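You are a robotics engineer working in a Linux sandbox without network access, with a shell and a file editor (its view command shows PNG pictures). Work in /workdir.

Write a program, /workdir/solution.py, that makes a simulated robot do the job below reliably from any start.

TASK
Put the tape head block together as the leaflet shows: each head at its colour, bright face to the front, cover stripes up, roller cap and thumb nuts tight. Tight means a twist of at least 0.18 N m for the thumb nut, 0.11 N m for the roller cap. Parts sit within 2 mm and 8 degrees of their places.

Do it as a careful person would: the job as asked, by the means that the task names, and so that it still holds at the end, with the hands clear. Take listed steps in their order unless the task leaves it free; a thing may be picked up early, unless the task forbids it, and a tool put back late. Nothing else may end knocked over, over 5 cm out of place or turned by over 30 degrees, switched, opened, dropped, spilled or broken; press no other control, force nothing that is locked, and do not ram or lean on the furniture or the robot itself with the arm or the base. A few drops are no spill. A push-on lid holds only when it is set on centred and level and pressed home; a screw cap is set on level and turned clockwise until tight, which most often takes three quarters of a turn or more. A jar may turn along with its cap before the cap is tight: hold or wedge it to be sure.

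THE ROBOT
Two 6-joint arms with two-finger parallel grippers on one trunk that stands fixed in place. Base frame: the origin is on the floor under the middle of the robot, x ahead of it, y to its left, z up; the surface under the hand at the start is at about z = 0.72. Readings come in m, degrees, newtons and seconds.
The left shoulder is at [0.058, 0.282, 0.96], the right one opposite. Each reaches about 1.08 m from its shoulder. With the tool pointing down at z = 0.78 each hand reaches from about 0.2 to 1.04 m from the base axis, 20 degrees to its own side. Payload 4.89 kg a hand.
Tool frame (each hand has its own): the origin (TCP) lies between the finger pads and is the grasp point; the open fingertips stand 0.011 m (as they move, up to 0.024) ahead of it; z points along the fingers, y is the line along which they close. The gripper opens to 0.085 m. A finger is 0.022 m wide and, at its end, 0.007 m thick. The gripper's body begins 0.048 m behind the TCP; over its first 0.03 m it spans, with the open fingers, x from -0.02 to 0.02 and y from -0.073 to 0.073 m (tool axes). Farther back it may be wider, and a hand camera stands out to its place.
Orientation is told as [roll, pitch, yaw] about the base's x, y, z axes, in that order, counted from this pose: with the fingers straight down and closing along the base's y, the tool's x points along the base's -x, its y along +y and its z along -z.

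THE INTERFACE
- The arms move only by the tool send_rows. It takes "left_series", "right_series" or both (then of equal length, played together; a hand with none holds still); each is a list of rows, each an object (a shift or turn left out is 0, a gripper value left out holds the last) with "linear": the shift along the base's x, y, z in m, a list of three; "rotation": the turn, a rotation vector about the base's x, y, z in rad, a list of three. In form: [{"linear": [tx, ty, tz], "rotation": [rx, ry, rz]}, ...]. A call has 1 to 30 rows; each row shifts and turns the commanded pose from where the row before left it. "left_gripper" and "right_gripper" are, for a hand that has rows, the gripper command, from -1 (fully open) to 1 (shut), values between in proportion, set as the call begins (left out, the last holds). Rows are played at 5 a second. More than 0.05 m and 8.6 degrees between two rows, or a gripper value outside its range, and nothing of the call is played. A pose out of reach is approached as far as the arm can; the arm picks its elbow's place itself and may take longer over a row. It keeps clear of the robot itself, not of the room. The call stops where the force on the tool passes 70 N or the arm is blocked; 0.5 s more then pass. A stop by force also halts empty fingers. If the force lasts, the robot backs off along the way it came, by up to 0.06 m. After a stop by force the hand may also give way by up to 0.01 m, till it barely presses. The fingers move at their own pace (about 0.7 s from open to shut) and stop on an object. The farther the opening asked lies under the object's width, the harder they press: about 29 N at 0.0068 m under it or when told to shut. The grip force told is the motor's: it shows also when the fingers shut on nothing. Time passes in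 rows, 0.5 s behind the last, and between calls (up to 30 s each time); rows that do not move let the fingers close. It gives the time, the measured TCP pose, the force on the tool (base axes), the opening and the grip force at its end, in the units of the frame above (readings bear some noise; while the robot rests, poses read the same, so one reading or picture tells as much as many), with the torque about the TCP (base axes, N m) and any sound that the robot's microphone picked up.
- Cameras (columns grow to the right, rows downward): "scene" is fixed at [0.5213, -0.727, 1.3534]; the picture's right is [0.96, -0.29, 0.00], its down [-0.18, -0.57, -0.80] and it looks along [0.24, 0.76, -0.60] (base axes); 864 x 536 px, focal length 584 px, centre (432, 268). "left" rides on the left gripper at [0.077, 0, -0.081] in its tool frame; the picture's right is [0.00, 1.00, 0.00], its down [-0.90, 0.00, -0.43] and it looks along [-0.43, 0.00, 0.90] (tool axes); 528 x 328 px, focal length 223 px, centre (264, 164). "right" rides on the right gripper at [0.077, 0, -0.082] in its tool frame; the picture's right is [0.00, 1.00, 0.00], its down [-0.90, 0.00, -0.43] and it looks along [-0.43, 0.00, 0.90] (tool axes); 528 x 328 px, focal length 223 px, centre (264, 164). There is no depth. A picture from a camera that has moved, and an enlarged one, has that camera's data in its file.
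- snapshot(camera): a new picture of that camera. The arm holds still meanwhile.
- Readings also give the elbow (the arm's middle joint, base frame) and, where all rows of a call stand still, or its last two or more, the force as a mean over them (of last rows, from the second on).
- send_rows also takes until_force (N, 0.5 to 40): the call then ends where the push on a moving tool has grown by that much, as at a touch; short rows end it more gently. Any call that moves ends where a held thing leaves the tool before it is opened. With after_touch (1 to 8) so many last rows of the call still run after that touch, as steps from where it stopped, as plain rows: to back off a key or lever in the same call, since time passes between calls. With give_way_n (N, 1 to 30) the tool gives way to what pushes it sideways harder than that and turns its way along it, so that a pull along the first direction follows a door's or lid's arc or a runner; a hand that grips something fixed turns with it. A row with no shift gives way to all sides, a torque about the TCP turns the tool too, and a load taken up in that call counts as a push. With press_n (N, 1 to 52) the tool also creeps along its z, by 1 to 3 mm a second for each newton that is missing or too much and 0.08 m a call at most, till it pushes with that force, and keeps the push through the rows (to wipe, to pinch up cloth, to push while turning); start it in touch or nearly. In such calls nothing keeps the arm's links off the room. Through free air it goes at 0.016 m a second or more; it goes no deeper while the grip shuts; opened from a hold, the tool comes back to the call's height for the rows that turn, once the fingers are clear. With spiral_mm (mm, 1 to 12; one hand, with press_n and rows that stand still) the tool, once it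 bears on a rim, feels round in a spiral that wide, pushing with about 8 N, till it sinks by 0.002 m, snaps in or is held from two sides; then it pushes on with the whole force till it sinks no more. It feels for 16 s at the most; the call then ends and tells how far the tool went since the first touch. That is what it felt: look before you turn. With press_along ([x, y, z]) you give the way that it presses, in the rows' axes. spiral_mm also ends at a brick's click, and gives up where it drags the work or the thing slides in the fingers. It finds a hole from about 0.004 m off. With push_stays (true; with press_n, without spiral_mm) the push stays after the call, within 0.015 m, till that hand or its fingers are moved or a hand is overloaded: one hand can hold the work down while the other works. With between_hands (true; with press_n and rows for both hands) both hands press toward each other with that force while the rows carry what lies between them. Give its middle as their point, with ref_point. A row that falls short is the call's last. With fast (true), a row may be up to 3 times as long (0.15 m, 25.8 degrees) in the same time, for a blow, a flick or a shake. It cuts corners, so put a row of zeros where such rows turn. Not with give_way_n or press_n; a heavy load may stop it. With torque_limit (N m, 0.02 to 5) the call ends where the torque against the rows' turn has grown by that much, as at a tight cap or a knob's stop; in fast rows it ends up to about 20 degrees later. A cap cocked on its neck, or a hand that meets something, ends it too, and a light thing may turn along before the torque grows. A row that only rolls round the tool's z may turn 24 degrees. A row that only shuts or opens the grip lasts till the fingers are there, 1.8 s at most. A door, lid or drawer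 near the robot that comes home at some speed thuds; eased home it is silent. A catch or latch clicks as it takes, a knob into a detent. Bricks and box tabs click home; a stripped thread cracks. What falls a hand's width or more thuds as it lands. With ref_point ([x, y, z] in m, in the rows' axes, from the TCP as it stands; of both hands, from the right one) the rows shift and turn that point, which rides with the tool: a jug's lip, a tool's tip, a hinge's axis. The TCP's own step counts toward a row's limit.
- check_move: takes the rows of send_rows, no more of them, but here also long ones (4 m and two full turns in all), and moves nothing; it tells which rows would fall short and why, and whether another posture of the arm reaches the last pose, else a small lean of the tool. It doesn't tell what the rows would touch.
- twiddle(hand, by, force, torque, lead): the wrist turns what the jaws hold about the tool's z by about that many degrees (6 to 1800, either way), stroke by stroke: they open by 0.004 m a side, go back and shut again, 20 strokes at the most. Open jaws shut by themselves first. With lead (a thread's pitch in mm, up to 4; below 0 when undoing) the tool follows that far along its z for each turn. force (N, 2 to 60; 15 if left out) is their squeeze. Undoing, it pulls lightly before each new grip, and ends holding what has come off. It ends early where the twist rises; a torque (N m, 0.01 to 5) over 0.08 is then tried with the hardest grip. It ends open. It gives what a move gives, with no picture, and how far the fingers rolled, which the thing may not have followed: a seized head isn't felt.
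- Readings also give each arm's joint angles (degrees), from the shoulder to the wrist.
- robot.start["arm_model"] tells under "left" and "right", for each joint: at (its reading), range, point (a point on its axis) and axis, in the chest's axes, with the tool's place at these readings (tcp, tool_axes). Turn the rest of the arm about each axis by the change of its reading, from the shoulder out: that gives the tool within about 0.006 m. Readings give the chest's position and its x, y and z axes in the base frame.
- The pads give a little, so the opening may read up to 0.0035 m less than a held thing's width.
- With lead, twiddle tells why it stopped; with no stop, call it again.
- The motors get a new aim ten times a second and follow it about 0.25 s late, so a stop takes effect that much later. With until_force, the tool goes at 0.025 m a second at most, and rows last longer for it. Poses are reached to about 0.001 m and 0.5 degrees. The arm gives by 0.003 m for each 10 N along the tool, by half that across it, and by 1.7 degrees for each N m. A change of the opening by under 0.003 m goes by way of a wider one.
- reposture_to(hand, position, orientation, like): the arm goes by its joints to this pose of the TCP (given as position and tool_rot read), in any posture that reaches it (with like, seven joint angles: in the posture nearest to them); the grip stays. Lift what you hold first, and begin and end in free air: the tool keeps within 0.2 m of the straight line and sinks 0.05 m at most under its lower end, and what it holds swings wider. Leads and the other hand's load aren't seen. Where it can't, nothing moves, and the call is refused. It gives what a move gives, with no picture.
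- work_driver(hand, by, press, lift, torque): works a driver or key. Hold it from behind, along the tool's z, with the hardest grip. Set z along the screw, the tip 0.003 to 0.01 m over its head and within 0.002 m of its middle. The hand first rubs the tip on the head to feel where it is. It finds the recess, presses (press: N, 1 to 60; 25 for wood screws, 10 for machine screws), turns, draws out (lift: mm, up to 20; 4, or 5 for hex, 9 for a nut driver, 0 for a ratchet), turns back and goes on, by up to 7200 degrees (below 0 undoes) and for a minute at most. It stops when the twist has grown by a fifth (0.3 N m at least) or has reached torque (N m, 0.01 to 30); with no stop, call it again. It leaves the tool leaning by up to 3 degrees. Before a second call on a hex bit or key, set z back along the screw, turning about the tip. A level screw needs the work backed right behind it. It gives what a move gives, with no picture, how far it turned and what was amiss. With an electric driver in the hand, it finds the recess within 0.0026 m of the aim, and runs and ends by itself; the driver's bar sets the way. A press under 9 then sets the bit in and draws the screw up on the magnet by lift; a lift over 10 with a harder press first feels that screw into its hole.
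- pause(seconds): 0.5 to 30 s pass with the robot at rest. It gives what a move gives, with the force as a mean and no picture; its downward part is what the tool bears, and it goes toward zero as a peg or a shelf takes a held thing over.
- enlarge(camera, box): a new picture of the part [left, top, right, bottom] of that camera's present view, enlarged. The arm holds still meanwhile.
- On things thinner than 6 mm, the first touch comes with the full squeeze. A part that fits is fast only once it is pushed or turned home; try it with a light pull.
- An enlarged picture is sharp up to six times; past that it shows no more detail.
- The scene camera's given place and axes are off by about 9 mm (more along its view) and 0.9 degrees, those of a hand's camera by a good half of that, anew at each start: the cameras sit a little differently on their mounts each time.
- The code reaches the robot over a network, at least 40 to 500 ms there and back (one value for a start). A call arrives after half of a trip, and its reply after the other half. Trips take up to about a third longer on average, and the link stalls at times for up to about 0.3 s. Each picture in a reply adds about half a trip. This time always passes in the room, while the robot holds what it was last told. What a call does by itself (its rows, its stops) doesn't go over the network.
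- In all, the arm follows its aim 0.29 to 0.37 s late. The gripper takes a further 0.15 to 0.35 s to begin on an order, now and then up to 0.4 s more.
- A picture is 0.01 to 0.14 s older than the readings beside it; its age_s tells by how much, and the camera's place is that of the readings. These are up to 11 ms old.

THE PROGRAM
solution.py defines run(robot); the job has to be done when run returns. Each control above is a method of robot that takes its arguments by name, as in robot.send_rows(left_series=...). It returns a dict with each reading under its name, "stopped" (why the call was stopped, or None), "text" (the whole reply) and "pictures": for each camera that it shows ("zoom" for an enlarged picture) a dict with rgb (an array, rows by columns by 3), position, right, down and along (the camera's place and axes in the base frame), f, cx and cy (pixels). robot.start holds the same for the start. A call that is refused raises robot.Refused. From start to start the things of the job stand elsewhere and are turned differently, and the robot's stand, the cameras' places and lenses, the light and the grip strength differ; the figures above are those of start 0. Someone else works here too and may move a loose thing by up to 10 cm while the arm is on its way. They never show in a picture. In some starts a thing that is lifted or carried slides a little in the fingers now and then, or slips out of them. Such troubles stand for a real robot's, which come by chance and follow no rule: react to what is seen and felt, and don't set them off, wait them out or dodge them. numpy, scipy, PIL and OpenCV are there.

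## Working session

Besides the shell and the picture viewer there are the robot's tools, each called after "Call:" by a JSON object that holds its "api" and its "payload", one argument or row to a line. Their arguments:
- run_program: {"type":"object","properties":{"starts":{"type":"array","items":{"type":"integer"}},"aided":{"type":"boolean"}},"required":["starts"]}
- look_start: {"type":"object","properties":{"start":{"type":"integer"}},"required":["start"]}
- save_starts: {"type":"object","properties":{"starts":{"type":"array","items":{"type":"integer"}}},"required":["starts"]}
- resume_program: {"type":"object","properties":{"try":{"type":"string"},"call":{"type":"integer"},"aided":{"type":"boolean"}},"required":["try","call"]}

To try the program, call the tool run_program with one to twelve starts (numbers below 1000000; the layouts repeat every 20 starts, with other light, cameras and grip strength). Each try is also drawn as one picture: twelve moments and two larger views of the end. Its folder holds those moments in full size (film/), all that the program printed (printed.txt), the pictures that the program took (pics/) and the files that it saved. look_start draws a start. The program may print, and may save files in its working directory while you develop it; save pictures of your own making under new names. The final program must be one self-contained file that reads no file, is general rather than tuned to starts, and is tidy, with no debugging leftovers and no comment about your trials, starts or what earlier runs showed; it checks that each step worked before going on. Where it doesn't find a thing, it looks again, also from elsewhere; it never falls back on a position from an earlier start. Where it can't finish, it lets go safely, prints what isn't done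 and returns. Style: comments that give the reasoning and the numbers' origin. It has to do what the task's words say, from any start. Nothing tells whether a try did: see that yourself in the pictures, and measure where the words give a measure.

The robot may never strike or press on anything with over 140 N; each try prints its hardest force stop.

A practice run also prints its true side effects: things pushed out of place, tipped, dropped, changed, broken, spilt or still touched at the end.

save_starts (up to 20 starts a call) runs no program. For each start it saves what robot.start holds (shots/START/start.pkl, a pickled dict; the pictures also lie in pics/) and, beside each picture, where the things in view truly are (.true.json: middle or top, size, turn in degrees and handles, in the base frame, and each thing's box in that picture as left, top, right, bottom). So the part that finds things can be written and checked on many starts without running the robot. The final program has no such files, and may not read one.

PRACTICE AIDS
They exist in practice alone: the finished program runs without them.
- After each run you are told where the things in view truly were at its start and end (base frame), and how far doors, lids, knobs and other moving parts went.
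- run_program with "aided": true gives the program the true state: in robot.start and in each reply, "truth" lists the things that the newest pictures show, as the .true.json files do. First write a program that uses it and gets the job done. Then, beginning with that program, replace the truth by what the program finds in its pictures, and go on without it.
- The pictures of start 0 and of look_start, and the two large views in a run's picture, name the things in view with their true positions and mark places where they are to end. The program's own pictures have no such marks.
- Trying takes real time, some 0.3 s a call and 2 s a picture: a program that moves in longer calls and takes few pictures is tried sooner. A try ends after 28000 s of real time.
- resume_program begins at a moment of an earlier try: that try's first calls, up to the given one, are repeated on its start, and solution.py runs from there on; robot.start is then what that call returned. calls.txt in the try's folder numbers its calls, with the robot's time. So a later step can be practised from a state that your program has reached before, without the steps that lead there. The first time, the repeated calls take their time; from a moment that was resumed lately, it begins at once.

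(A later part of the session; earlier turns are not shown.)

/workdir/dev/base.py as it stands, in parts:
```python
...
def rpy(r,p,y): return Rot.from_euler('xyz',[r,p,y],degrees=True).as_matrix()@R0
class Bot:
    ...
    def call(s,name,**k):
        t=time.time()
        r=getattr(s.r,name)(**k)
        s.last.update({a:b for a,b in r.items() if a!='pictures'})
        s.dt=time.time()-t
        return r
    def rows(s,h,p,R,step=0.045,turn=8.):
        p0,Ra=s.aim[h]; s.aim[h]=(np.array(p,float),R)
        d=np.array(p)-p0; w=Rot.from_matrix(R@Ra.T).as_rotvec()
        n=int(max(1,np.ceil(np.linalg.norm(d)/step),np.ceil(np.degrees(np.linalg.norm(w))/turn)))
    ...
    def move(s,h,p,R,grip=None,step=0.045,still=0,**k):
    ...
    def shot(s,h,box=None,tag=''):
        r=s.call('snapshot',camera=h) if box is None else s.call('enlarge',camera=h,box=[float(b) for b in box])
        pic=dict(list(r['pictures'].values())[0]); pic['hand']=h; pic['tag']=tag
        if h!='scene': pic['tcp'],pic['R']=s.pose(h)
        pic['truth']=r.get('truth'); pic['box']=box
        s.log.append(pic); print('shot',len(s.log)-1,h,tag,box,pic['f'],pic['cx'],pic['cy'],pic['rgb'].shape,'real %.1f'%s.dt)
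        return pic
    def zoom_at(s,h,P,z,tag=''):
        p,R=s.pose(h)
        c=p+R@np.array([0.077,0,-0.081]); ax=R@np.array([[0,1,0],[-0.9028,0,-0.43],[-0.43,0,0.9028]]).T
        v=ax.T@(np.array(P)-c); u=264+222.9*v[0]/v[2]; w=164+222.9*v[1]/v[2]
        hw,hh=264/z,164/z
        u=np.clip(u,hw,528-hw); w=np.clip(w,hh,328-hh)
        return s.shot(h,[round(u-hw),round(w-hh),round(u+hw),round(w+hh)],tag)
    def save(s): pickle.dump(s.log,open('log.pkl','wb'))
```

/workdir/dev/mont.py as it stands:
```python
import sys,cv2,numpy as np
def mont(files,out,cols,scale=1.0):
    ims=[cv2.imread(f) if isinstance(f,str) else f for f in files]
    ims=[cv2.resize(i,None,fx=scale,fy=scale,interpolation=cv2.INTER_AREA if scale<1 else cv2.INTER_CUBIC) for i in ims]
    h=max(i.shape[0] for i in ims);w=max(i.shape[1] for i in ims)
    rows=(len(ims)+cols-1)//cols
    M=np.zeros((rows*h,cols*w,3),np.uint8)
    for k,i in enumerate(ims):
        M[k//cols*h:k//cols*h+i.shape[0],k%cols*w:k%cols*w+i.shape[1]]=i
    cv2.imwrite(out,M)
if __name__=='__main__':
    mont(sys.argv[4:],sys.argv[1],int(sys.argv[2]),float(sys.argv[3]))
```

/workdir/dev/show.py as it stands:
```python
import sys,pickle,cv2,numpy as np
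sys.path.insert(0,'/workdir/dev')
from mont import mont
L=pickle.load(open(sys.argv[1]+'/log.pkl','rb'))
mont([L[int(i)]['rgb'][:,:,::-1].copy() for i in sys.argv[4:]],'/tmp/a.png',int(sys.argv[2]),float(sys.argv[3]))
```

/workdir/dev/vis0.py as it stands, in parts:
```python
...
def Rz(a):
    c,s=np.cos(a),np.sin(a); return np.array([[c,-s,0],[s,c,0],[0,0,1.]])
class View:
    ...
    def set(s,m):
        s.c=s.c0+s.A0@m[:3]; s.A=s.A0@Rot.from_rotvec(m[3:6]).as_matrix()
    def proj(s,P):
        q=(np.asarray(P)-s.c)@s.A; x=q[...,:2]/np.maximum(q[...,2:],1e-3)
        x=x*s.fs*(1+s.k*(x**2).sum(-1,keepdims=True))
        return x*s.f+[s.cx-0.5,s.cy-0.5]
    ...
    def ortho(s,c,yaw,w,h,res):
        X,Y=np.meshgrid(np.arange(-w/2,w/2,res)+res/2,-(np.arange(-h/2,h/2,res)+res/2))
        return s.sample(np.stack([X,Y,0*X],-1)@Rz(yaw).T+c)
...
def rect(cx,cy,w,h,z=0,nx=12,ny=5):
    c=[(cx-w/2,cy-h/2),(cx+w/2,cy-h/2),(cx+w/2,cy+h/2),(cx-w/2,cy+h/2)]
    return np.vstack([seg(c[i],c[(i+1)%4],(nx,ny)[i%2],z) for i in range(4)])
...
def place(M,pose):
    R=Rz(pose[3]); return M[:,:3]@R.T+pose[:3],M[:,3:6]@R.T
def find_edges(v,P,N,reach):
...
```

Call:
{"api": "run_program", "payload": {
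  "starts": [19,7],
  "aided": true
}}

```text
start 19: the program ran to its end; ended at 48 s after 57 calls; force stops 0; side effects: none; picture: runs/004_start19/film.png
truly, at the start (base frame, m): head plate middle [0.73, 0.104, 0.758], turned -170.0 degrees; erase head middle [0.875, 0.313, 0.743], turned 54.0 degrees; record head middle [0.875, 0.452, 0.743], turned -153.0 degrees; playback head middle [0.884, 0.393, 0.743], turned -90.0 degrees; guide roller middle [0.809, 0.464, 0.741], turned -90.0 degrees; spacer pillar middle [0.721, -0.297, 0.736], turned -101.0 degrees; guide roller middle [0.793, 0.398, 0.741], turned 31.0 degrees; spacer pillar middle [0.956, -0.073, 0.736], turned -84.0 degrees; pinch roller middle [0.809, 0.326, 0.739], turned -90.0 degrees; head cover middle [0.896, -0.215, 0.744], turned -91.0 degrees; thumb nut middle [0.782, -0.174, 0.737], turned -91.0 degrees; thumb nut middle [0.782, -0.244, 0.737], turned -91.0 degrees; roller cap middle [0.834, -0.284, 0.737], turned -91.0 degrees; head parts board middle [0.844, 0.393, 0.725], turned -90.0 degrees; head parts board middle [0.84, -0.214, 0.731], turned -91.0 degrees; yellow jack plug middle [0.958, 0.439, 0.727], turned 180.0 degrees
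truly, at the end (base frame, m): head plate middle [0.73, 0.104, 0.758], turned -170.0 degrees; erase head middle [0.875, 0.313, 0.743], turned 54.0 degrees; record head middle [0.875, 0.452, 0.743], turned -153.0 degrees; playback head middle [0.884, 0.393, 0.743], turned -90.0 degrees; guide roller middle [0.809, 0.464, 0.741], turned -90.0 degrees; spacer pillar middle [0.721, -0.297, 0.736], turned -101.0 degrees; guide roller middle [0.793, 0.398, 0.741], turned 31.0 degrees; spacer pillar middle [0.956, -0.073, 0.736], turned -84.0 degrees; pinch roller middle [0.809, 0.326, 0.739], turned -90.0 degrees; head cover middle [0.896, -0.215, 0.744], turned -91.0 degrees; thumb nut middle [0.782, -0.174, 0.737], turned -91.0 degrees; thumb nut middle [0.782, -0.244, 0.737], turned -91.0 degrees; roller cap middle [0.834, -0.284, 0.737], turned -91.0 degrees; head parts board middle [0.844, 0.393, 0.725], turned -90.0 degrees; head parts board middle [0.84, -0.214, 0.731], turned -91.0 degrees; head block leaflet middle [1.125, 0.13, 0.853], turned -100.0 degrees
1 18.3 stop None t 33.8 real 1.2 []
shot 30 left shut [132, 140, 396, 304] 445.7 264.0 48.0 (328, 528, 3) real 1.4
left move [0.7535 0.1437 0.745 ] err [-4.2  2.5 27.2] [ 0.04 -1.7  -3.8 ] F [1.0, 0.7, 0.3] M [0.05, -0.02, -0.01] open 0.0001 23.1 stop stopped in row 9 (left hand): the force on the tool changed by as much as was asked; the commanded pose now lies on the row's line, as far along as the tool got t 36.5 real 2.9 []
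time_s: 36.5
left_position: [0.7493, 0.1462, 0.7722]
left_tool_rot: [0.1, -1.7, -3.8]
left_ft_force: [1.0, 0.7, 0.3]
left_moment: [0.05, -0.02, -0.01]
left_opening: 0.0001
left_grip_force: 23.1
left_joint angles: [11.4, 47.1, 0.0, 80.3, 129.1, 90.4, 7.6]
left_elbow: [0.3643, 0.3532, 1.2511]
right_position: [0.6049, -0.2277, 0.982]
right_tool_rot: [0.0, 0.0, -0.1]
right_ft_force: [0.2, 0.1, -1.1]
right_moment: [0.0, 0.01, 0.01]
right_opening: 0.0854
right_grip_force: 0.1
right_joint angles: [6.0, 13.5, 0.0, 98.8, 112.4, 90.0, 6.1]
right_elbow: [0.1559, -0.4038, 1.3722]
left joints allow a turn about the tool's z of: [180.0, -160.0]
chest position: [0.0001, 0.0, 0.96]
chest axes: [[1.0, 0.0, 0.0], [0.0, 1.0, 0.0], [0.0, 0.0, 1.0]]
stopped in row 9 (left hand): the force on the tool changed by as much as was asked; the commanded pose now lies on the row's line, as far along as the tool got
[0.7493, 0.1462, 0.7722] [-0.1, 0.04, 0.29]
shot 31 left touch [132, 140, 396, 304] 445.7 264.0 48.0 (328, 528, 3) real 0.9
left move [0.7535 0.1437 0.8   ] err [ 0.1 -0.1 -0.1] [ 0.1 -0.  -0.1] F [-0.6, -0.1, 0.6] M [-0.02, -0.02, 0.01] open 0.0001 18.1 stop None t 39.8 real 2.0 []
left move [0.7535 0.1437 0.84  ] err [ 0.2 -1.6  0.2] [ 0.1 -0.  -0.1] F [-0.5, -0.5, -0.8] M [-0.01, 0.02, -0.02] open 0.0165 0.0 stop None t 41.4 real 2.7 []
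shot 32 left grip None 222.9 264.0 164.0 (328, 528, 3) real 0.9
left move [0.7535 0.1437 0.84  ] err [ 0.2 -1.6  0.1] [ 0.1 -0.  -0.1] F [0.2, -0.1, -0.1] M [0.01, -0.04, 0.0] open 0.03 0.1 stop None t 43.5 real 1.9 []
shot 33 left grip None 222.9 264.0 164.0 (328, 528, 3) real 0.9
left move [0.7535 0.1437 0.84  ] err [ 0.2 -1.6  0.2] [ 0.1 -0.  -0.1] F [0.4, 0.1, 0.5] M [-0.02, 0.02, -0.02] open 0.043 0.1 stop None t 45.6 real 1.5 []
shot 34 left grip None 222.9 264.0 164.0 (328, 528, 3) real 1.3
left move [0.7535 0.1437 0.84  ] err [ 0.2 -1.6  0.1] [ 0.1 -0.  -0.1] F [-0.4, -0.5, -0.1] M [0.0, -0.01, 0.01] open 0.064 0.1 stop None t 48.1 real 2.1 []
shot 35 left grip None 222.9 264.0 164.0 (328, 528, 3) real 0.9

start 7: the program ran to its end; ended at 47 s after 57 calls; force stops 0; side effects: none; picture: runs/004_start7/film.png
truly, at the start (base frame, m): head plate middle [0.721, 0.076, 0.758], turned -177.0 degrees; erase head middle [0.785, 0.235, 0.743], turned -86.0 degrees; record head middle [0.775, 0.374, 0.743], turned -86.0 degrees; playback head middle [0.768, 0.306, 0.743], turned 142.0 degrees; guide roller middle [0.7, 0.369, 0.741], turned -86.0 degrees; spacer pillar middle [0.602, -0.063, 0.736], turned 60.0 degrees; guide roller middle [0.705, 0.304, 0.741], turned -86.0 degrees; spacer pillar middle [0.702, -0.24, 0.746], turned -99.0 degrees; pinch roller middle [0.71, 0.231, 0.739], turned -86.0 degrees; head cover middle [0.771, -0.326, 0.744], turned -91.0 degrees; thumb nut middle [0.658, -0.284, 0.737], turned -91.0 degrees; thumb nut middle [0.656, -0.354, 0.737], turned -91.0 degrees; roller cap middle [0.693, -0.393, 0.737], turned -94.0 degrees; head parts board middle [0.74, 0.302, 0.725], turned -86.0 degrees;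 yellow jack plug middle [0.858, 0.339, 0.727], turned 180.0 degrees; yellow jack plug middle [0.893, 0.339, 0.727], turned 180.0 degrees
truly, at the end (base frame, m): head plate middle [0.721, 0.076, 0.758], turned -177.0 degrees; erase head middle [0.785, 0.235, 0.743], turned -86.0 degrees; record head middle [0.775, 0.374, 0.743], turned -86.0 degrees; playback head middle [0.768, 0.306, 0.743], turned 142.0 degrees; spacer pillar middle [0.602, -0.063, 0.736], turned 60.0 degrees; guide roller middle [0.705, 0.304, 0.741], turned -86.0 degrees; spacer pillar middle [0.702, -0.24, 0.746], turned -99.0 degrees; pinch roller middle [0.71, 0.231, 0.739], turned -86.0 degrees; head cover middle [0.771, -0.326, 0.744], turned -91.0 degrees; thumb nut middle [0.658, -0.284, 0.737], turned -91.0 degrees; thumb nut middle [0.656, -0.354, 0.737], turned -91.0 degrees; roller cap middle [0.693, -0.393, 0.737], turned -94.0 degrees; head parts board middle [0.74, 0.302, 0.725], turned -86.0 degrees; yellow jack plug middle [0.858, 0.339, 0.727], turned 180.0 degrees; yellow jack plug middle [0.893, 0.339, 0.727], turned 180.0 degrees; head block leaflet middle [1.048, 0.03, 0.853], turned -92.0 degrees
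02, -0.02] open 0.0 22.4 stop None t 33.5 real 1.5 []
shot 30 left shut [132, 140, 396, 304] 445.7 264.0 48.0 (328, 528, 3) real 0.9
left move [0.7491 0.1125 0.745 ] err [-3.1  4.1 27.4] [-0.18 -2.9  -7.3 ] F [0.4, 0.3, 0.3] M [0.01, -0.01, 0.0] open 0.0 20.7 stop stopped in row 9 (left hand): the force on the tool changed by as much as was asked; the commanded pose now lies on the row's line, as far along as the tool got t 36.1 real 2.9 []
time_s: 36.1
left_position: [0.746, 0.1166, 0.7724]
left_tool_rot: [0.0, -2.9, -7.3]
left_ft_force: [0.4, 0.3, 0.3]
left_moment: [0.01, -0.01, 0.0]
left_opening: 0.0
left_grip_force: 20.7
left_joint angles: [13.7, 47.6, 0.0, 79.6, 130.2, 90.4, 6.4]
left_elbow: [0.3611, 0.3409, 1.2433]
right_position: [0.5673, -0.1864, 1.0097]
right_tool_rot: [0.1, 0.0, 0.0]
right_ft_force: [0.3, -0.1, -0.1]
right_moment: [0.03, -0.02, 0.02]
right_opening: 0.0853
right_grip_force: 0.1
right_joint angles: [10.8, 9.7, 0.0, 99.3, 108.9, 89.9, 10.8]
right_elbow: [0.1256, -0.4006, 1.3784]
left joints allow a turn about the tool's z of: [180.0, -160.0]
chest position: [0.0, -0.0002, 0.9599]
chest axes: [[1.0, 0.0, 0.0], [0.0, 1.0, 0.0], [0.0, 0.0, 1.0]]
stopped in row 9 (left hand): the force on the tool changed by as much as was asked; the commanded pose now lies on the row's line, as far along as the tool got
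[0.746, 0.1166, 0.7724] [-0.02, -0.09, 0.28]
shot 31 left touch [132, 140, 396, 304] 445.7 264.0 48.0 (328, 528, 3) real 1.4
left move [0.7491 0.1125 0.8   ] err [0.3 0.6 0.1] [ 0.3 -0.1 -0.1] F [-1.0, 0.2, 0.7] M [0.0, -0.04, 0.01] open 0.0 21.8 stop None t 39.4 real 1.8 []
left move [0.7491 0.1125 0.84  ] err [ 0.2 -0.2  0.9] [ 0.3 -0.1 -0.1] F [0.4, 0.8, 0.0] M [-0.03, 0.0, -0.03] open 0.0167 0.1 stop None t 40.9 real 1.3 []
shot 32 left grip None 222.9 264.0 164.0 (328, 528, 3) real 0.9
left move [0.7491 0.1125 0.84  ] err [ 0.3 -0.1  0.9] [ 0.3 -0.1 -0.1] F [-0.5, -0.7, -0.2] M [0.0, 0.02, 0.01] open 0.0299 0.0 stop None t 42.8 real 1.5 []
shot 33 left grip None 222.9 264.0 164.0 (328, 528, 3) real 1.3
left move [0.7491 0.1125 0.84  ] err [ 0.3 -0.2  0.9] [ 0.3 -0.1 -0.1] F [0.4, 0.2, -0.3] M [0.0, 0.04, 0.02] open 0.043 0.0 stop None t 44.9 real 1.8 []
shot 34 left grip None 222.9 264.0 164.0 (328, 528, 3) real 0.9
left move [0.7491 0.1125 0.84  ] err [ 0.3 -0.2  0.9] [ 0.3 -0.1 -0.1] F [0.3, 0.1, -0.3] M [0.0, -0.02, 0.04] open 0.064 0.0 stop None t 47.0 real 1.5 []
shot 35 left grip None 222.9 264.0 164.0 (328, 528, 3) real 0.9
```

```bash
cd /workdir; ls runs; grep move runs/004*/printed.txt | cut -c1-200; ls -l --time-style=full-iso runs/00[45]*/log.pkl
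```

```text
002_start19
003_start19
004_start19
004_start7
runs/004_start19/printed.txt:left move [0.7648 0.104  0.9337] err [ 1.6 -0.6  2.4] [ 0.  -0.1  0. ] F [0.3, -0.3, 0.6] M [-0.01, 0.02, 0.04] open 0.0851 0.1 stop None t 2.3 real 2.5 []
runs/004_start19/printed.txt:left move [0.7306 0.1006 0.8578] err [-0.5  0.6  1.7] [ 0.04 -0.2   0.3 ] F [-0.4, 1.0, 0.3] M [0.02, -0.01, 0.02] open 0.0851 0.1 stop None t 5.9 real 3.7 []
runs/004_start19/printed.txt:left move [0.6341 0.1295 0.8308] err [ 0.6  1.6 -0.1] [-0.07 -0.2  -0.03] F [-0.5, -0.5, -0.4] M [0.01, 0.0, -0.01] open 0.0851 0.1 stop None t 7.8 real 1.6 []
runs/004_start19/printed.txt:left move [0.8114 0.1607 0.8308] err [ 0.9  1.7 -1.6] [ 0.03 -0.19 -0.03] F [-0.1, 0.1, -0.6] M [0.02, 0.02, 0.04] open 0.0851 0.1 stop None t 10.9 real 2.0 []
runs/004_start19/printed.txt:left move [0.8442 0.1196 0.8464] err [-2.9  2.6 -1.4] [-1.39 -1.95 -3.43] F [0.3, -0.6, -0.8] M [-0.04, 0.01, -0.01] open 0.0851 0.0 stop None t 14.8 real 3.4 []
runs/004_start19/printed.txt:left move [0.6866 0.0918 0.8464] err [-2.8  4.7  1.6] [-1.48 -1.95 -3.5 ] F [0.8, 0.0, 0.4] M [-0.01, 0.02, 0.03] open 0.0851 0.1 stop None t 17.9 real 2.4 []
runs/004_start19/printed.txt:left move [0.6552 0.0587 0.8341] err [-4.9  3.6 -0.3] [ 2.16  0.53 -3.53] F [-0.4, -0.2, -0.4] M [-0.03, 0.02, 0.03] open 0.0851 0.1 stop None t 22.3 real 3.5 []
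runs/004_start19/printed.txt:left move [0.73  0.104 0.86 ] err [-5.2  3.8 -0.5] [ 0.05 -1.7  -3.7 ] F [-0.3, -0.3, -0.5] M [0.01, -0.04, 0.0] open 0.0001 18.5 stop None t 26.3 real 3.6 []
runs/004_start19/printed.txt:left move [0.7535 0.1437 0.8   ] err [-5.5  5.2 -0.5] [ 0.04 -1.7  -3.8 ] F [-0.2, -0.2, -0.2] M [0.03, -0.02, 0.04] open 0.0001 18.7 stop None t 28.1 real 2.1 []
runs/004_start19/printed.txt:left move [0.754  0.1437 0.8   ] err [-5.4  4.4 -0.6] [ 0.04 -1.7  -3.8 ] F [0.1, -1.5, 0.2] M [0.03, -0.03, 0.0] open 0.0001 18.0 stop None t 29.2 real 1.8 []
runs/004_start19/printed.txt:left move [0.7545 0.1437 0.8   ] err [-4.4  4.2 -0.7] [ 0.04 -1.7  -3.8 ] F [0.2, 0.5, -0.1] M [0.01, 0.0, 0.0] open 0.0001 17.7 stop None t 30.4 real 1.2 []
runs/004_start19/printed.txt:left move [0.7545 0.1442 0.8   ] err [-4.4  3.7 -0.7] [ 0.04 -1.7  -3.8 ] F [-0.6, -0.2, -0.5] M [0.02, -0.01, 0.0] open 0.0001 18.3 stop None t 31.5 real 1.3 []
runs/004_start19/printed.txt:left move [0.7535 0.1437 0.8   ] err [-3.5  4.4  0.5] [ 0.04 -1.7  -3.8 ] F [-0.5, 0.3, 0.4] M [0.0, -0.03, 0.02] open 0.0001 18.9 stop None t 32.7 real 1.2 []
runs/004_start19/printed.txt:left move [0.7535 0.1437 0.799 ] err [-3.5  4.3  0.5] [ 0.04 -1.7  -3.8 ] F [0.2, 1.0, 0.1] M [0.02, -0.04, 0.01] open 0.0001 18.3 stop None t 33.8 real 1.2 []
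runs/004_start19/printed.txt:left move [0.7535 0.1437 0.745 ] err [-4.2  2.5 27.2] [ 0.04 -1.7  -3.8 ] F [1.0, 0.7, 0.3] M [0.05, -0.02, -0.01] open 0.0001 23.1 stop stopped in row 9 (left hand): the 
runs/004_start19/printed.txt:left move [0.7535 0.1437 0.8   ] err [ 0.1 -0.1 -0.1] [ 0.1 -0.  -0.1] F [-0.6, -0.1, 0.6] M [-0.02, -0.02, 0.01] open 0.0001 18.1 stop None t 39.8 real 2.0 []
runs/004_start19/printed.txt:left move [0.7535 0.1437 0.84  ] err [ 0.2 -1.6  0.2] [ 0.1 -0.  -0.1] F [-0.5, -0.5, -0.8] M [-0.01, 0.02, -0.02] open 0.0165 0.0 stop None t 41.4 real 2.7 []
runs/004_start19/printed.txt:left move [0.7535 0.1437 0.84  ] err [ 0.2 -1.6  0.1] [ 0.1 -0.  -0.1] F [0.2, -0.1, -0.1] M [0.01, -0.04, 0.0] open 0.03 0.1 stop None t 43.5 real 1.9 []
runs/004_start19/printed.txt:left move [0.7535 0.1437 0.84  ] err [ 0.2 -1.6  0.2] [ 0.1 -0.  -0.1] F [0.4, 0.1, 0.5] M [-0.02, 0.02, -0.02] open 0.043 0.1 stop None t 45.6 real 1.5 []
runs/004_start19/printed.txt:left move [0.7535 0.1437 0.84  ] err [ 0.2 -1.6  0.1] [ 0.1 -0.  -0.1] F [-0.4, -0.5, -0.1] M [0.0, -0.01, 0.01] open 0.064 0.1 stop None t 48.1 real 2.1 []
runs/004_start7/printed.txt:left move [0.7558 0.076  0.9337] err [ 0.8 -0.4 -1.3] [ 0.  -0.  -0.2] F [-0.5, 0.1, 0.0] M [0.02, -0.02, 0.05] open 0.0853 0.0 stop None t 2.7 real 3.0 []
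runs/004_start7/printed.txt:left move [0.7212 0.0726 0.8578] err [-0.3 -0.5 -0.2] [ 0.2   0.01 -0.2 ] F [-0.1, -0.2, 0.3] M [0.02, 0.0, -0.02] open 0.0853 0.0 stop None t 6.4 real 3.9 []
runs/004_start7/printed.txt:left move [0.6289 0.113  0.8308] err [-0.6 -0.2  0.8] [ 0.   -0.09 -0.27] F [-0.9, -0.7, 0.2] M [0.02, -0.03, -0.01] open 0.0853 0.1 stop None t 8.3 real 2.2 []
runs/004_start7/printed.txt:left move [0.8087 0.1224 0.8308] err [-1.3 -0.5 -0. ] [ 0.1  -0.09 -0.17] F [-0.1, 0.2, -1.1] M [0.0, 0.0, 0.01] open 0.0853 0.1 stop None t 11.4 real 2.5 []
runs/004_start7/printed.txt:left move [0.8364 0.0807 0.8464] err [-3.2  4.  -1.5] [-2.67 -3.03 -6.85] F [-0.3, 0.6, 0.2] M [0.02, -0.01, -0.03] open 0.0853 0.0 stop None t 15.3 real 3.4 []
runs/004_start7/printed.txt:left move [0.6767 0.0723 0.8464] err [-3.7  3.9 -1.4] [-2.77 -3.12 -6.82] F [0.3, -0.2, -0.3] M [-0.04, -0.01, 0.01] open 0.0853 0.1 stop None t 18.3 real 2.4 []
runs/004_start7/printed.txt:left move [0.6413 0.0402 0.8341] err [-3.   3.9 -0.1] [ 3.43  0.86 -7.02] F [0.2, 0.0, 0.3] M [0.0, 0.02, 0.0] open 0.0853 0.1 stop None t 22.4 real 3.5 []
runs/004_start7/printed.txt:left move [0.721 0.076 0.86 ] err [-3.   4.7 -1.2] [-0.19 -2.9  -7.4 ] F [0.4, 0.6, -0.8] M [0.02, 0.01, 0.0] open 0.0 22.4 stop None t 26.1 real 3.2 []
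runs/004_start7/printed.txt:left move [0.7491 0.1125 0.8   ] err [-2.4  4.3  0.3] [-0.18 -2.9  -7.3 ] F [-0.6, 0.3, 0.4] M [0.0, 0.01, 0.01] open 0.0 22.7 stop None t 27.8 real 2.8 []
runs/004_start7/printed.txt:left move [0.7496 0.1125 0.8   ] err [-2.9  4.3  0.3] [-0.18 -2.9  -7.3 ] F [-0.5, -0.5, 0.5] M [-0.01, -0.01, 0.01] open 0.0 22.8 stop None t 28.9 real 1.1 []
runs/004_start7/printed.txt:left move [0.7501 0.1125 0.8   ] err [-2.3  4.9  0.5] [-0.18 -2.9  -7.3 ] F [-0.2, -0.2, -0.3] M [-0.03, -0.01, -0.03] open 0.0 22.7 stop None t 30.1 real 1.2 []
runs/004_start7/printed.txt:left move [0.7501 0.113  0.8   ] err [-3.   4.9 -0.6] [-0.18 -2.9  -7.3 ] F [0.5, 1.3, 0.0] M [-0.03, 0.0, -0.01] open 0.0 22.1 stop None t 31.2 real 1.1 []
runs/004_start7/printed.txt:left move [0.7491 0.1125 0.8   ] err [-2.5  4.4 -0.7] [-0.18 -2.9  -7.3 ] F [-0.5, 0.2, -0.1] M [-0.02, 0.01, 0.0] open 0.0 22.2 stop None t 32.4 real 2.0 []
runs/004_start7/printed.txt:left move [0.7491 0.1125 0.799 ] err [-3.3  4.8 -0.8] [-0.18 -2.9  -7.3 ] F [0.6, 0.1, 0.3] M [-0.01, 0.02, -0.02] open 0.0 22.4 stop None t 33.5 real 1.5 []
runs/004_start7/printed.txt:left move [0.7491 0.1125 0.745 ] err [-3.1  4.1 27.4] [-0.18 -2.9  -7.3 ] F [0.4, 0.3, 0.3] M [0.01, -0.01, 0.0] open 0.0 20.7 stop stopped in row 9 (left hand): the force 
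runs/004_start7/printed.txt:left move [0.7491 0.1125 0.8   ] err [0.3 0.6 0.1] [ 0.3 -0.1 -0.1] F [-1.0, 0.2, 0.7] M [0.0, -0.04, 0.01] open 0.0 21.8 stop None t 39.4 real 1.8 []
runs/004_start7/printed.txt:left move [0.7491 0.1125 0.84  ] err [ 0.2 -0.2  0.9] [ 0.3 -0.1 -0.1] F [0.4, 0.8, 0.0] M [-0.03, 0.0, -0.03] open 0.0167 0.1 stop None t 40.9 real 1.3 []
runs/004_start7/printed.txt:left move [0.7491 0.1125 0.84  ] err [ 0.3 -0.1  0.9] [ 0.3 -0.1 -0.1] F [-0.5, -0.7, -0.2] M [0.0, 0.02, 0.01] open 0.0299 0.0 stop None t 42.8 real 1.5 []
runs/004_start7/printed.txt:left move [0.7491 0.1125 0.84  ] err [ 0.3 -0.2  0.9] [ 0.3 -0.1 -0.1] F [0.4, 0.2, -0.3] M [0.0, 0.04, 0.02] open 0.043 0.0 stop None t 44.9 real 1.8 []
runs/004_start7/printed.txt:left move [0.7491 0.1125 0.84  ] err [ 0.3 -0.2  0.9] [ 0.3 -0.1 -0.1] F [0.3, 0.1, -0.3] M [0.0, -0.02, 0.04] open 0.064 0.0 stop None t 47.0 real 1.5 []
-rw-r--r-- 1 agent agent 18805322 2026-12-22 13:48:29.997507670 +0000 runs/004_start19/log.pkl
-rw-r--r-- 1 agent agent 18807075 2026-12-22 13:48:33.161507803 +0000 runs/004_start7/log.pkl
```

```bash
cd /workdir; cat > dev/ba1.py <<'E'
import sys; sys.path.insert(0,'dev')
from vis0 import *; from mont import mont
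np.set_printoptions(suppress=True,precision=2,linewidth=170)
def model(g): return np.vstack([rect(0,0,g[4],g[5],0,50,22)]+[rect(g[6]+i*g[0],g[1],g[2],g[3]) for i in (-1,0,1)])
def ba(run,x0):
    L=pickle.load(open(run+'/log.pkl','rb'))
    A=[View(p) for p in L]; V=[v for v in A if v.p['tag']=='plate']
    x=np.r_[x0, np.zeros(6), 46,52,38,13,300,130,0, 0,0]
    def setx(x):
        for v in A: v.set(np.r_[x[4:7]/1000,np.radians(x[7:10])]); v.k=x[17]/100; v.fs=1+x[18]/100
        return place(model(x[10:17]),np.r_[x[:3]/1000,np.radians(x[3])])
    for it,reach in enumerate([.010,.008,.006,.004,.003,.002,.002,.001,.001,.0007,.0007,.0007,.0007]):
        P,N=setx(x); E=[find_edges(v,P,N,reach) for v in V]
        nf=10 if it<6 else 17 if it<11 else 19
        def res(y):
            P,N=setx(np.r_[y,x[nf:]])
            return np.concatenate([((v.proj(P)-e[0])*e[1]).sum(1)[e[2]] for v,e in zip(V,E)])
        s=least_squares(res,x[:nf],loss='cauchy',f_scale=max(.3,reach*300)); x[:nf]=s.x
        if it in(5,10,12): print(x,np.median(abs(s.fun)).round(3),len(s.fun))
        if it==10: keep=x.copy()
    setx(keep); return A,keep
if __name__=='__main__':
    out={}
    for run,x0 in (('runs/004_start19',[730,104,748,-170]),('runs/004_start7',[721,76,748,-177])):
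        A,x=ba(run,x0); out[run]=x
    pickle.dump(out,open('/tmp/ba1.pkl','wb'))
    print([(i,v.p['tag']) for i,v in enumerate(A)])
E
python3 dev/ba1.py; python3 dev/show.py runs/004_start19 4 0.95 4 5 6 7 20 21 22 23 26 27 28 29 3 30 31 33
```

```text
[ 729.34  104.78  747.86 -169.99    0.42   -1.6   -11.24   -0.2     0.84    0.31   46.     52.     38.     13.    300.    130.      0.      0.      0.  ] 0.407 1936
[ 729.24  105.03  747.2  -170.02    0.05   -2.52   -9.19   -0.31    0.9     0.32   45.93   52.1    38.14   13.06  298.22  128.81    0.23    0.      0.  ] 0.155 1919
[ 729.22  105.01  747.21 -170.02   -0.     -2.55   -8.39   -0.32    0.91    0.32   45.96   52.06   38.14   13.06  298.11  128.73    0.22   -0.58   -0.23] 0.156 1920
[ 722.22   77.04  747.84 -176.61    0.67    4.74   -3.11   -0.28    0.74   -0.19   46.     52.     38.     13.    300.    130.      0.      0.      0.  ] 0.386 1834
[ 722.17   77.27  747.44 -176.61    0.7     4.36   -1.55   -0.32    0.72   -0.19   46.     52.12   38.12   13.05  298.11  128.79    0.06    0.      0.  ] 0.179 1824
[ 722.15   77.23  747.38 -176.61    0.67    4.48   -0.35   -0.28    0.73   -0.2    46.01   52.11   38.13   13.05  298.08  128.76    0.06   -0.11   -0.49] 0.18 1826
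[(0, 'plate'), (1, 'plate'), (2, 'plate'), (3, 'plate'), (4, 'stud'), (5, 'axle'), (6, 'pinch'), (7, 'frame'), (8, 'plate'), (9, 'plate'), (10, 'stud'), (11, 'axle'), (12, 'frame'), (13, 'plate'), (14, 'plate'), (15, 'stud'), (16, 'axle'), (17, 'frame'), (18, 'plate'), (19, 'plate'), (20, 'stud'), (21, 'axle'), (22, 'pinch'), (23, 'frame'), (24, 'plate'), (25, 'plate'), (26, 'stud'), (27, 'axle'), (28, 'pinch'), (29, 'frame'), (30, 'shut'), (31, 'touch'), (32, 'grip'), (33, 'grip'), (34, 'grip'), (35, 'grip')]
```

View /tmp/a.png

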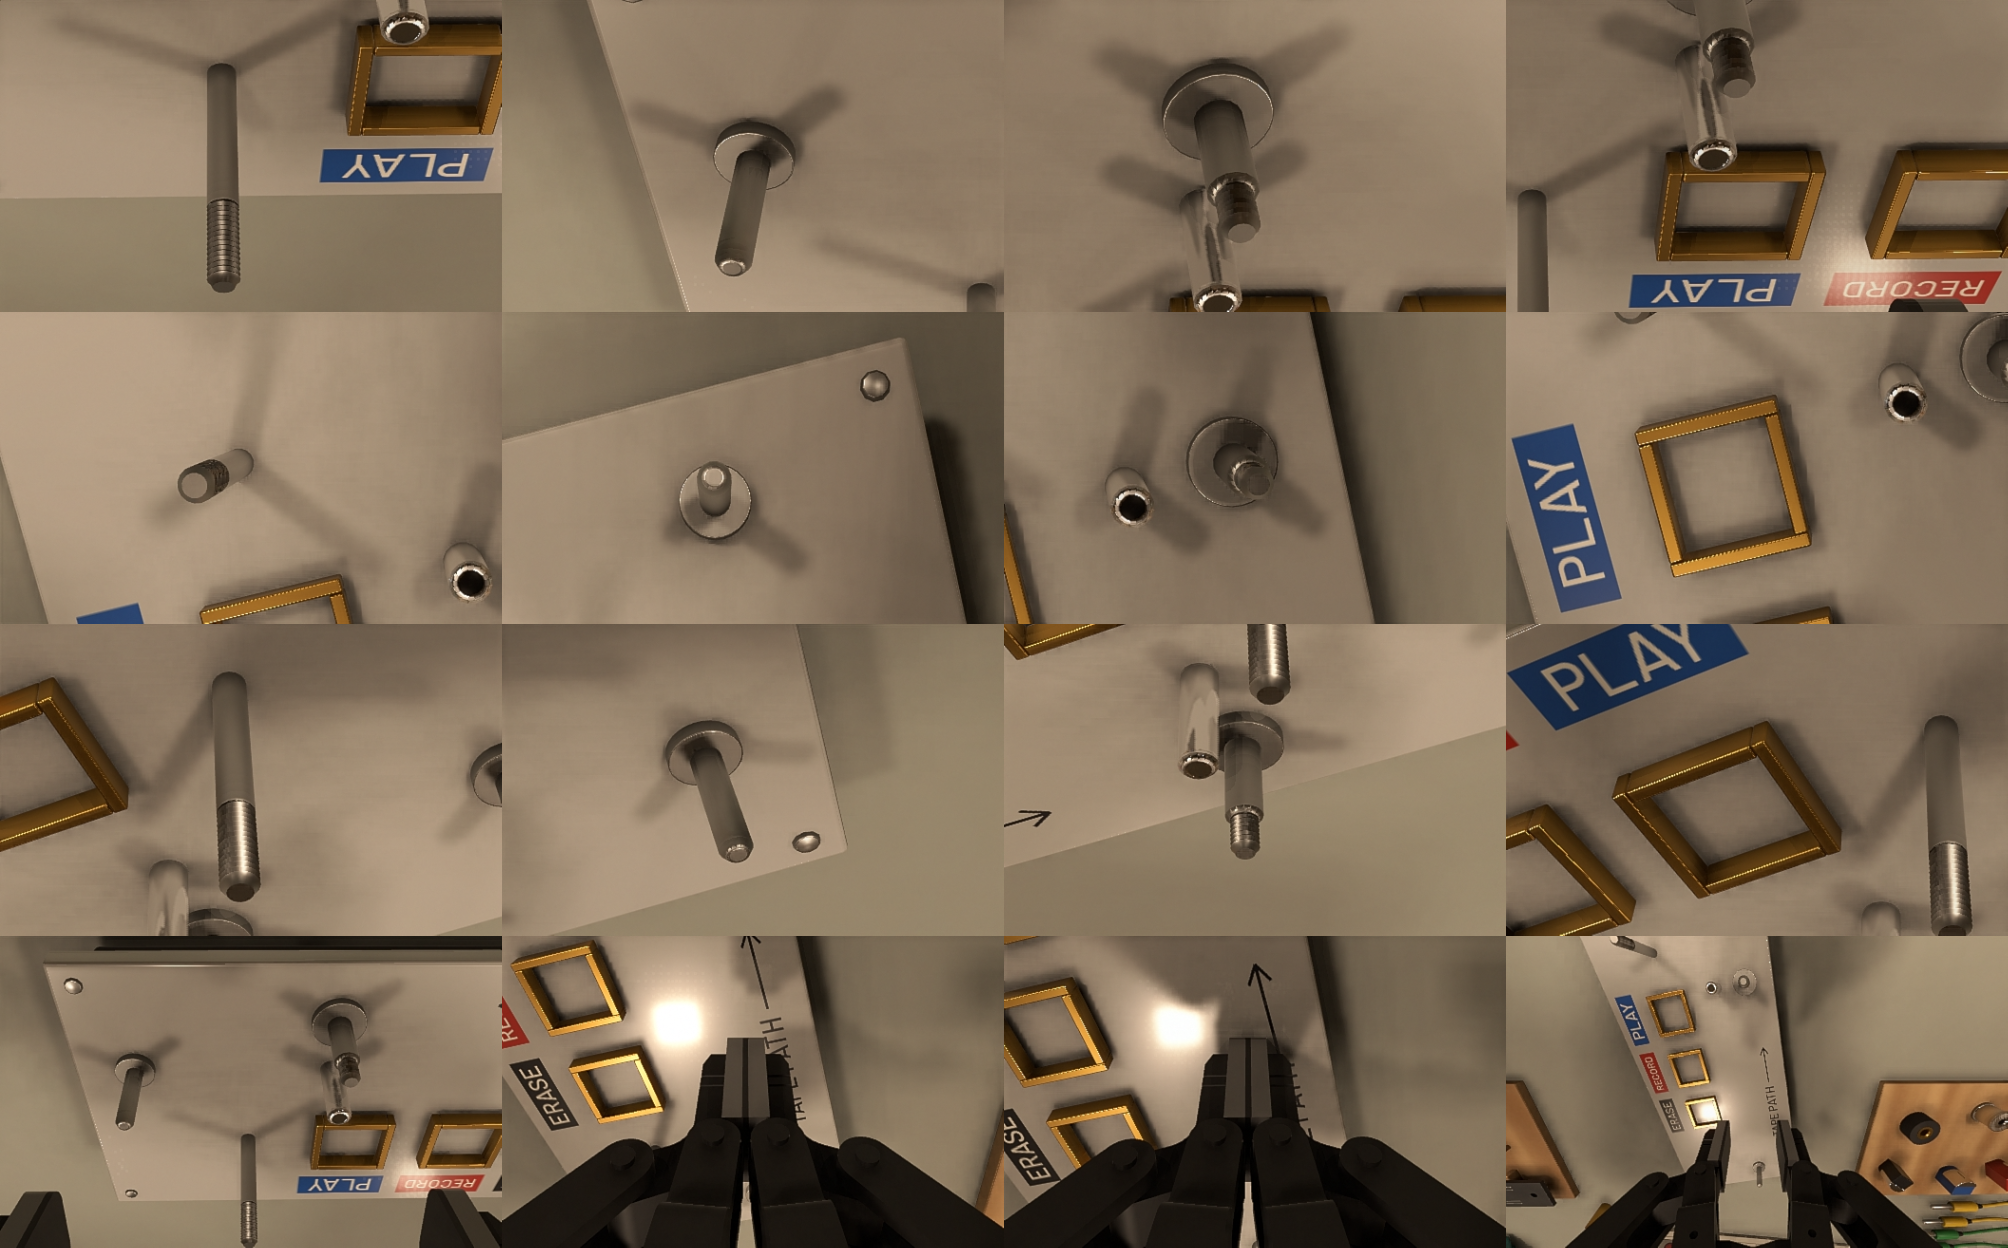

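```bash
cd /workdir; cat > dev/tri.py <<'E'
import sys; sys.path.insert(0,'dev')
from vis0 import *; from mont import mont
np.set_printoptions(suppress=True,precision=2,linewidth=170)
X=pickle.load(open('/tmp/ba1.pkl','rb'))
def load(run):
    x=X[run]; A=[View(p,np.r_[x[4:7]/1000,np.radians(x[7:10])]) for p in pickle.load(open(run+'/log.pkl','rb'))]
    return A,x
A,x=load('runs/004_start19'); R=Rz(np.radians(x[3])); W=lambda p:(np.array(p)@R.T+x[:3])/1000
def tri(n,obs):
    f=lambda p:np.concatenate([A[i].proj(W(p))-(np.array([u%502,v%312])+.5)/0.95+.5 for i,u,v in obs])
    s=least_squares(f,[0,0,20.]); print(n,s.x,abs(s.fun).max())
tri('stud',[(4,223,283),(20,194,486),(26,240,892)])
tri('axle',[(5,732,268),(21,714,476),(27,738,853)])
tri('pinch',[(6,1242,233),(22,1255,481),(28,1245,850)])
tri('capstan',[(7,1714,157),(22,1133,507),(28,1199,768)])
tri('washer',[(5,754,163),(21,715,501),(27,704,758)])
tri('pwasher',[(6,1217,116),(22,1232,462)])
tri('shoulder',[(6,1233,191),(22,1249,476),(28,1244,816)])
tri('screw',[(21,875,385),(27,806,842)])
def crop(i,c,w=44,res=0.1):
    im=A[i].ortho(W(c),np.radians(x[3]),w/1000,w/1000,res/1000)[:,:,::-1].copy(); n=im.shape[0]
    for k in range(-20,21,5):
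        p=int(n/2+k/res); col=(0,255,0) if k else (255,255,0)
        for q in range(0,n,10): im[p,q:q+2]=col; im[q:q+2,p]=col
    return im
ims=[crop(23,[46,17,6]),crop(23,[46,17,0]),crop(29,[46,17,6]),crop(29,[46,17,0]),crop(7,[46,17,6]),crop(17,[-46,17,6]),crop(15,[-88,17,48]),crop(10,[-88,17,48]),crop(16,[-128,-23,30]),crop(11,[-128,-23,30]),crop(22,[58,-44,3]),crop(21,[128,-23,3])]
mont(ims,'/tmp/a.png',4)
d=pickle.load(open('shots/7/start.pkl','rb')); print((d['pictures']['left']['position']-d['left_position'])*1000)
E
python3 dev/tri.py
```

```text
stud [87.87 18.03 47.61] 1.9215617113380858
axle [127.94 -21.85  27.42] 1.123688844420741
pinch [ 58.17 -42.45  29.04] 2.4267115485477007
capstan [ 58.02 -20.97  23.66] 0.1575455324115751
washer [127.75 -21.8    3.24] 0.9575515112502444
pwasher [ 58.11 -42.82   2.43] 0.6362996061392323
shoulder [ 58.03 -42.87  20.57] 0.857286629520928
screw [141.76 -56.75   0.75] 0.4543832934626266
[-75.4   0.7  80.9]
```

View /tmp/a.png

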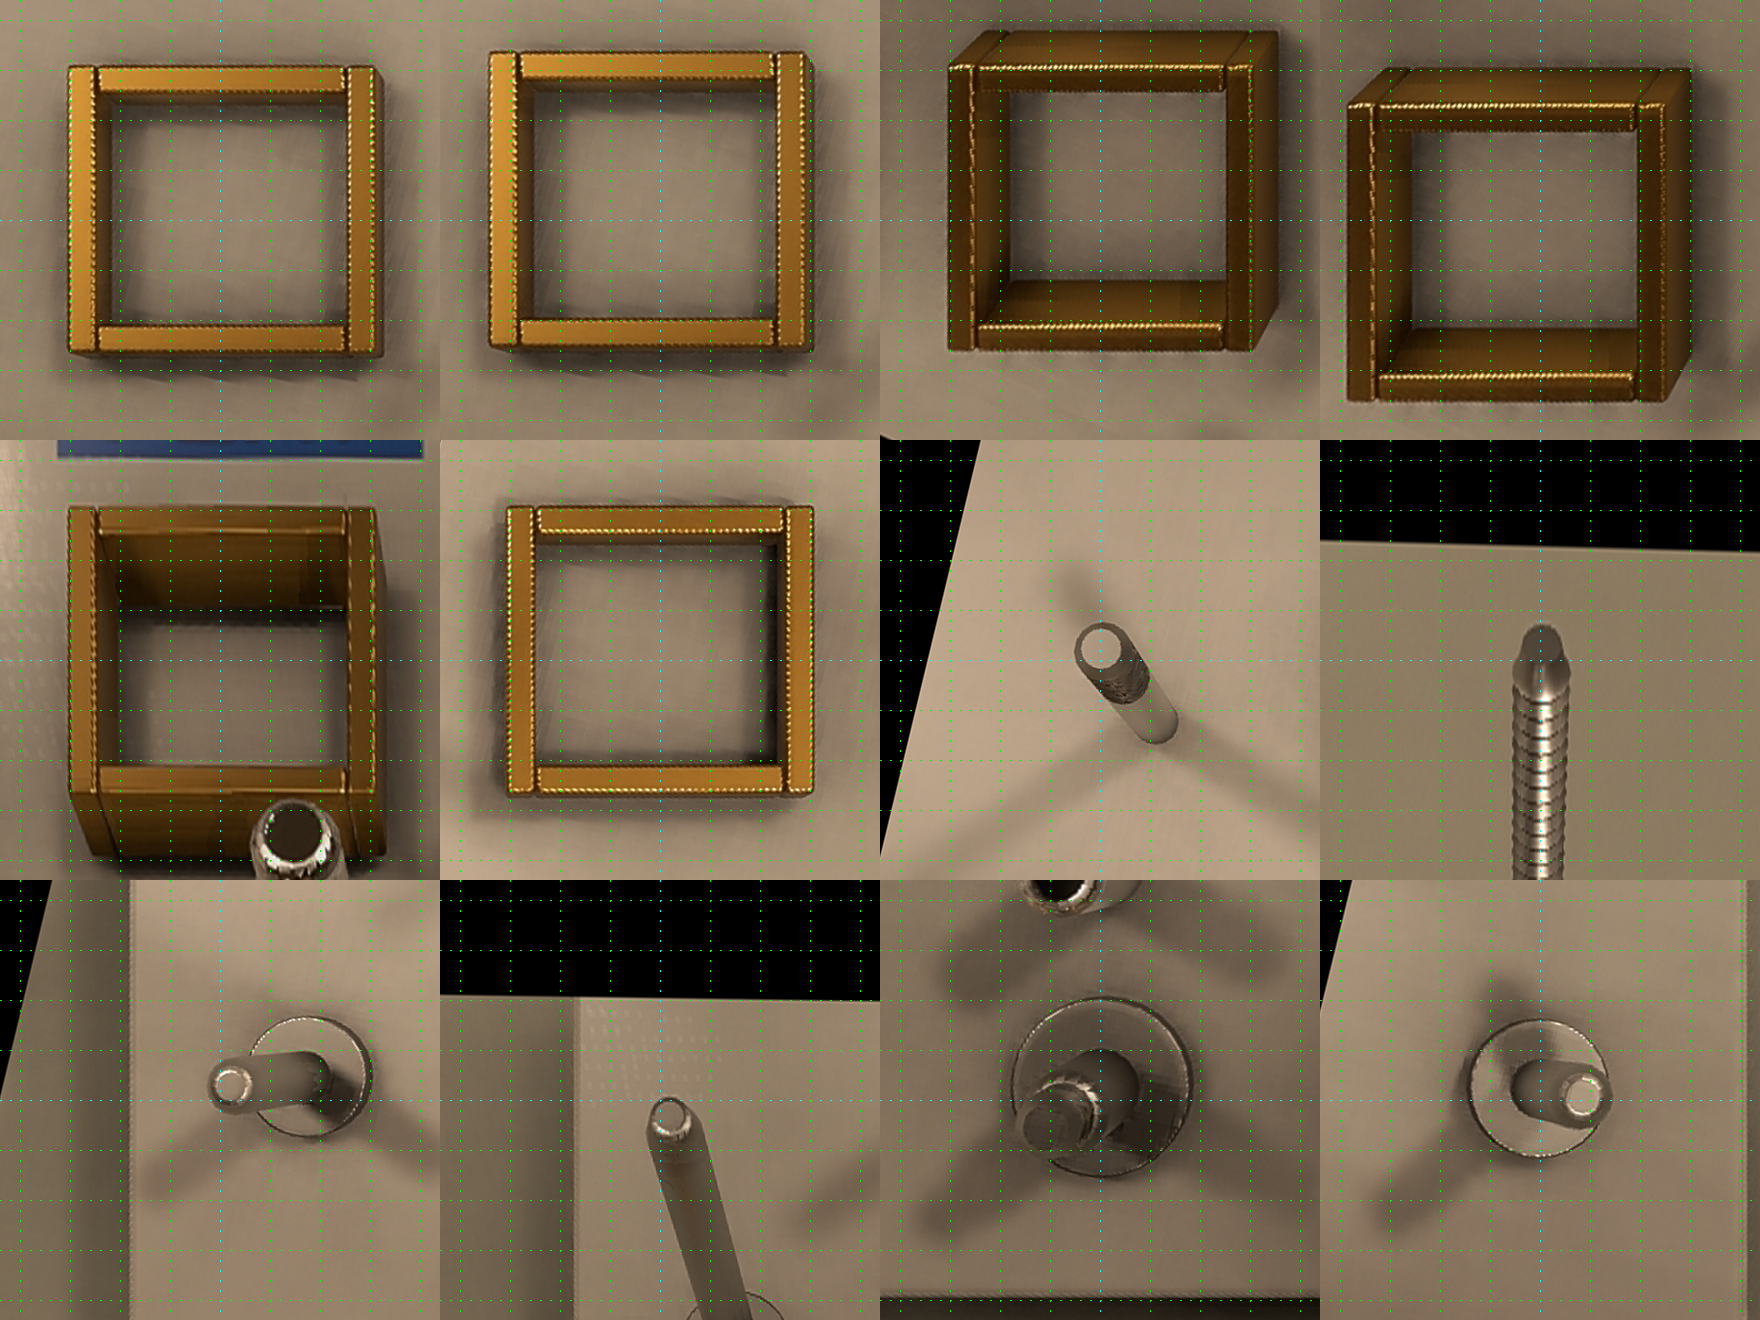

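```bash
cd /workdir; python3 - <<'E'
s=open('dev/base.py').read()
s=s.replace("        s.dt=time.time()-t\n","""        s.dt=time.time()-t
        x=[l for l in r['text'].split('\\n') if not l.startswith(('left_','right_','time_s','chest','taken','left joints','right joints')) and 'of its own' not in l]
        if x: s.out('   >>',x)
""")
s=s.replace("print(","s.out(").replace("    def save(s): pickle.dump(s.log,open('log.pkl','wb'))","""    def out(s,*a): print(*a,file=open('trace.txt','a'))
    def save(s):
        for p in s.log: p['truth']=None
        pickle.dump(s.log,open('log.pkl','wb'))""")
open('dev/base.py','w').write(s)
E
cat dev/base.py > solution.py; cat >> solution.py <<'E'
def run(robot):
    b=Bot(robot)
    T=robot.start['truth']; extra={}
    t=[t for t in T if t['name']=='head plate'][0]
    pl=np.array(t['centre']); pl[2]=0.748; Y=t['yaw']
    W=lambda x,y,z:pl+Rot.from_euler('z',Y,degrees=True).apply([x,y,z])/1000
    def look(h,P,d,yaw,tilt,zs,tag,side=0):
        R=rpy(0,25.5-tilt,yaw); ax=R@[-0.43,0,0.9028]
        tcp=P-d*ax-R@[0.077,side,-0.081]
        assert tcp[2]>0.825,tcp
        b.move(h,tcp,R,still=2)
        for z in zs: b.zoom_at(h,P,z,tag)
    try:
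        for h,sg in (('right',-1),('left',1)):
            for x in (0.84,0.60):
                b.move(h,[x,sg*0.30,1.03],rpy(0,0,0),still=2)
                p=b.shot(h,None,'wide')
                for q in p['truth']: extra[(q['name'],tuple(q['centre']))]=q
                for u in (65,252):
                    for v in (0,105): b.shot(h,[u,v,u+211,v+131],'survey')
            b.move(h,[0.55,sg*0.42,1.0],rpy(0,0,0))
        json.dump(list(extra.values()),open('truth.json','w'))
        for h,sg in (('left',1),('right',-1)):
            b.move(h,[0.70,0,1.03],rpy(0,0,0),still=2)
            b.shot(h,[99,0,429,205],'find')
            C=W(0,30,0)
            look(h,C,0.26,0,5,[1.6],'plate')
            look(h,C,0.21,0,42,[1.6],'plate')
            look(h,C,0.19,sg*80,25.5,[1.6],'plate',0.06)
            look(h,C,0.19,0,25.5,[1.6],'plate',-0.06)
            look(h,C,0.19,-sg*100,25.5,[1.6],'plate',-0.06)
            b.move(h,pl+[0,0,0.13],rpy(0,0,0))
            for q in extra.values():
                n=q['name']
                if n not in (('erase head','record head','playback head','guide roller','pinch roller') if sg>0 else ('thumb nut','roller cap','spacer pillar','head cover')): continue
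                P=np.array(q['centre']); yaw=0
                if n=='head cover': yaw=80
                b.move(h,[P[0],P[1],0.835],rpy(0,0,yaw),still=2)
                b.zoom_at(h,P,4 if n!='head cover' else 1.15,n); b.log[-1]['thing']=q
            b.move(h,[0.55,sg*0.42,1.0],rpy(0,0,0))
    finally:
        b.save()
E
```

```text
(no output)
```

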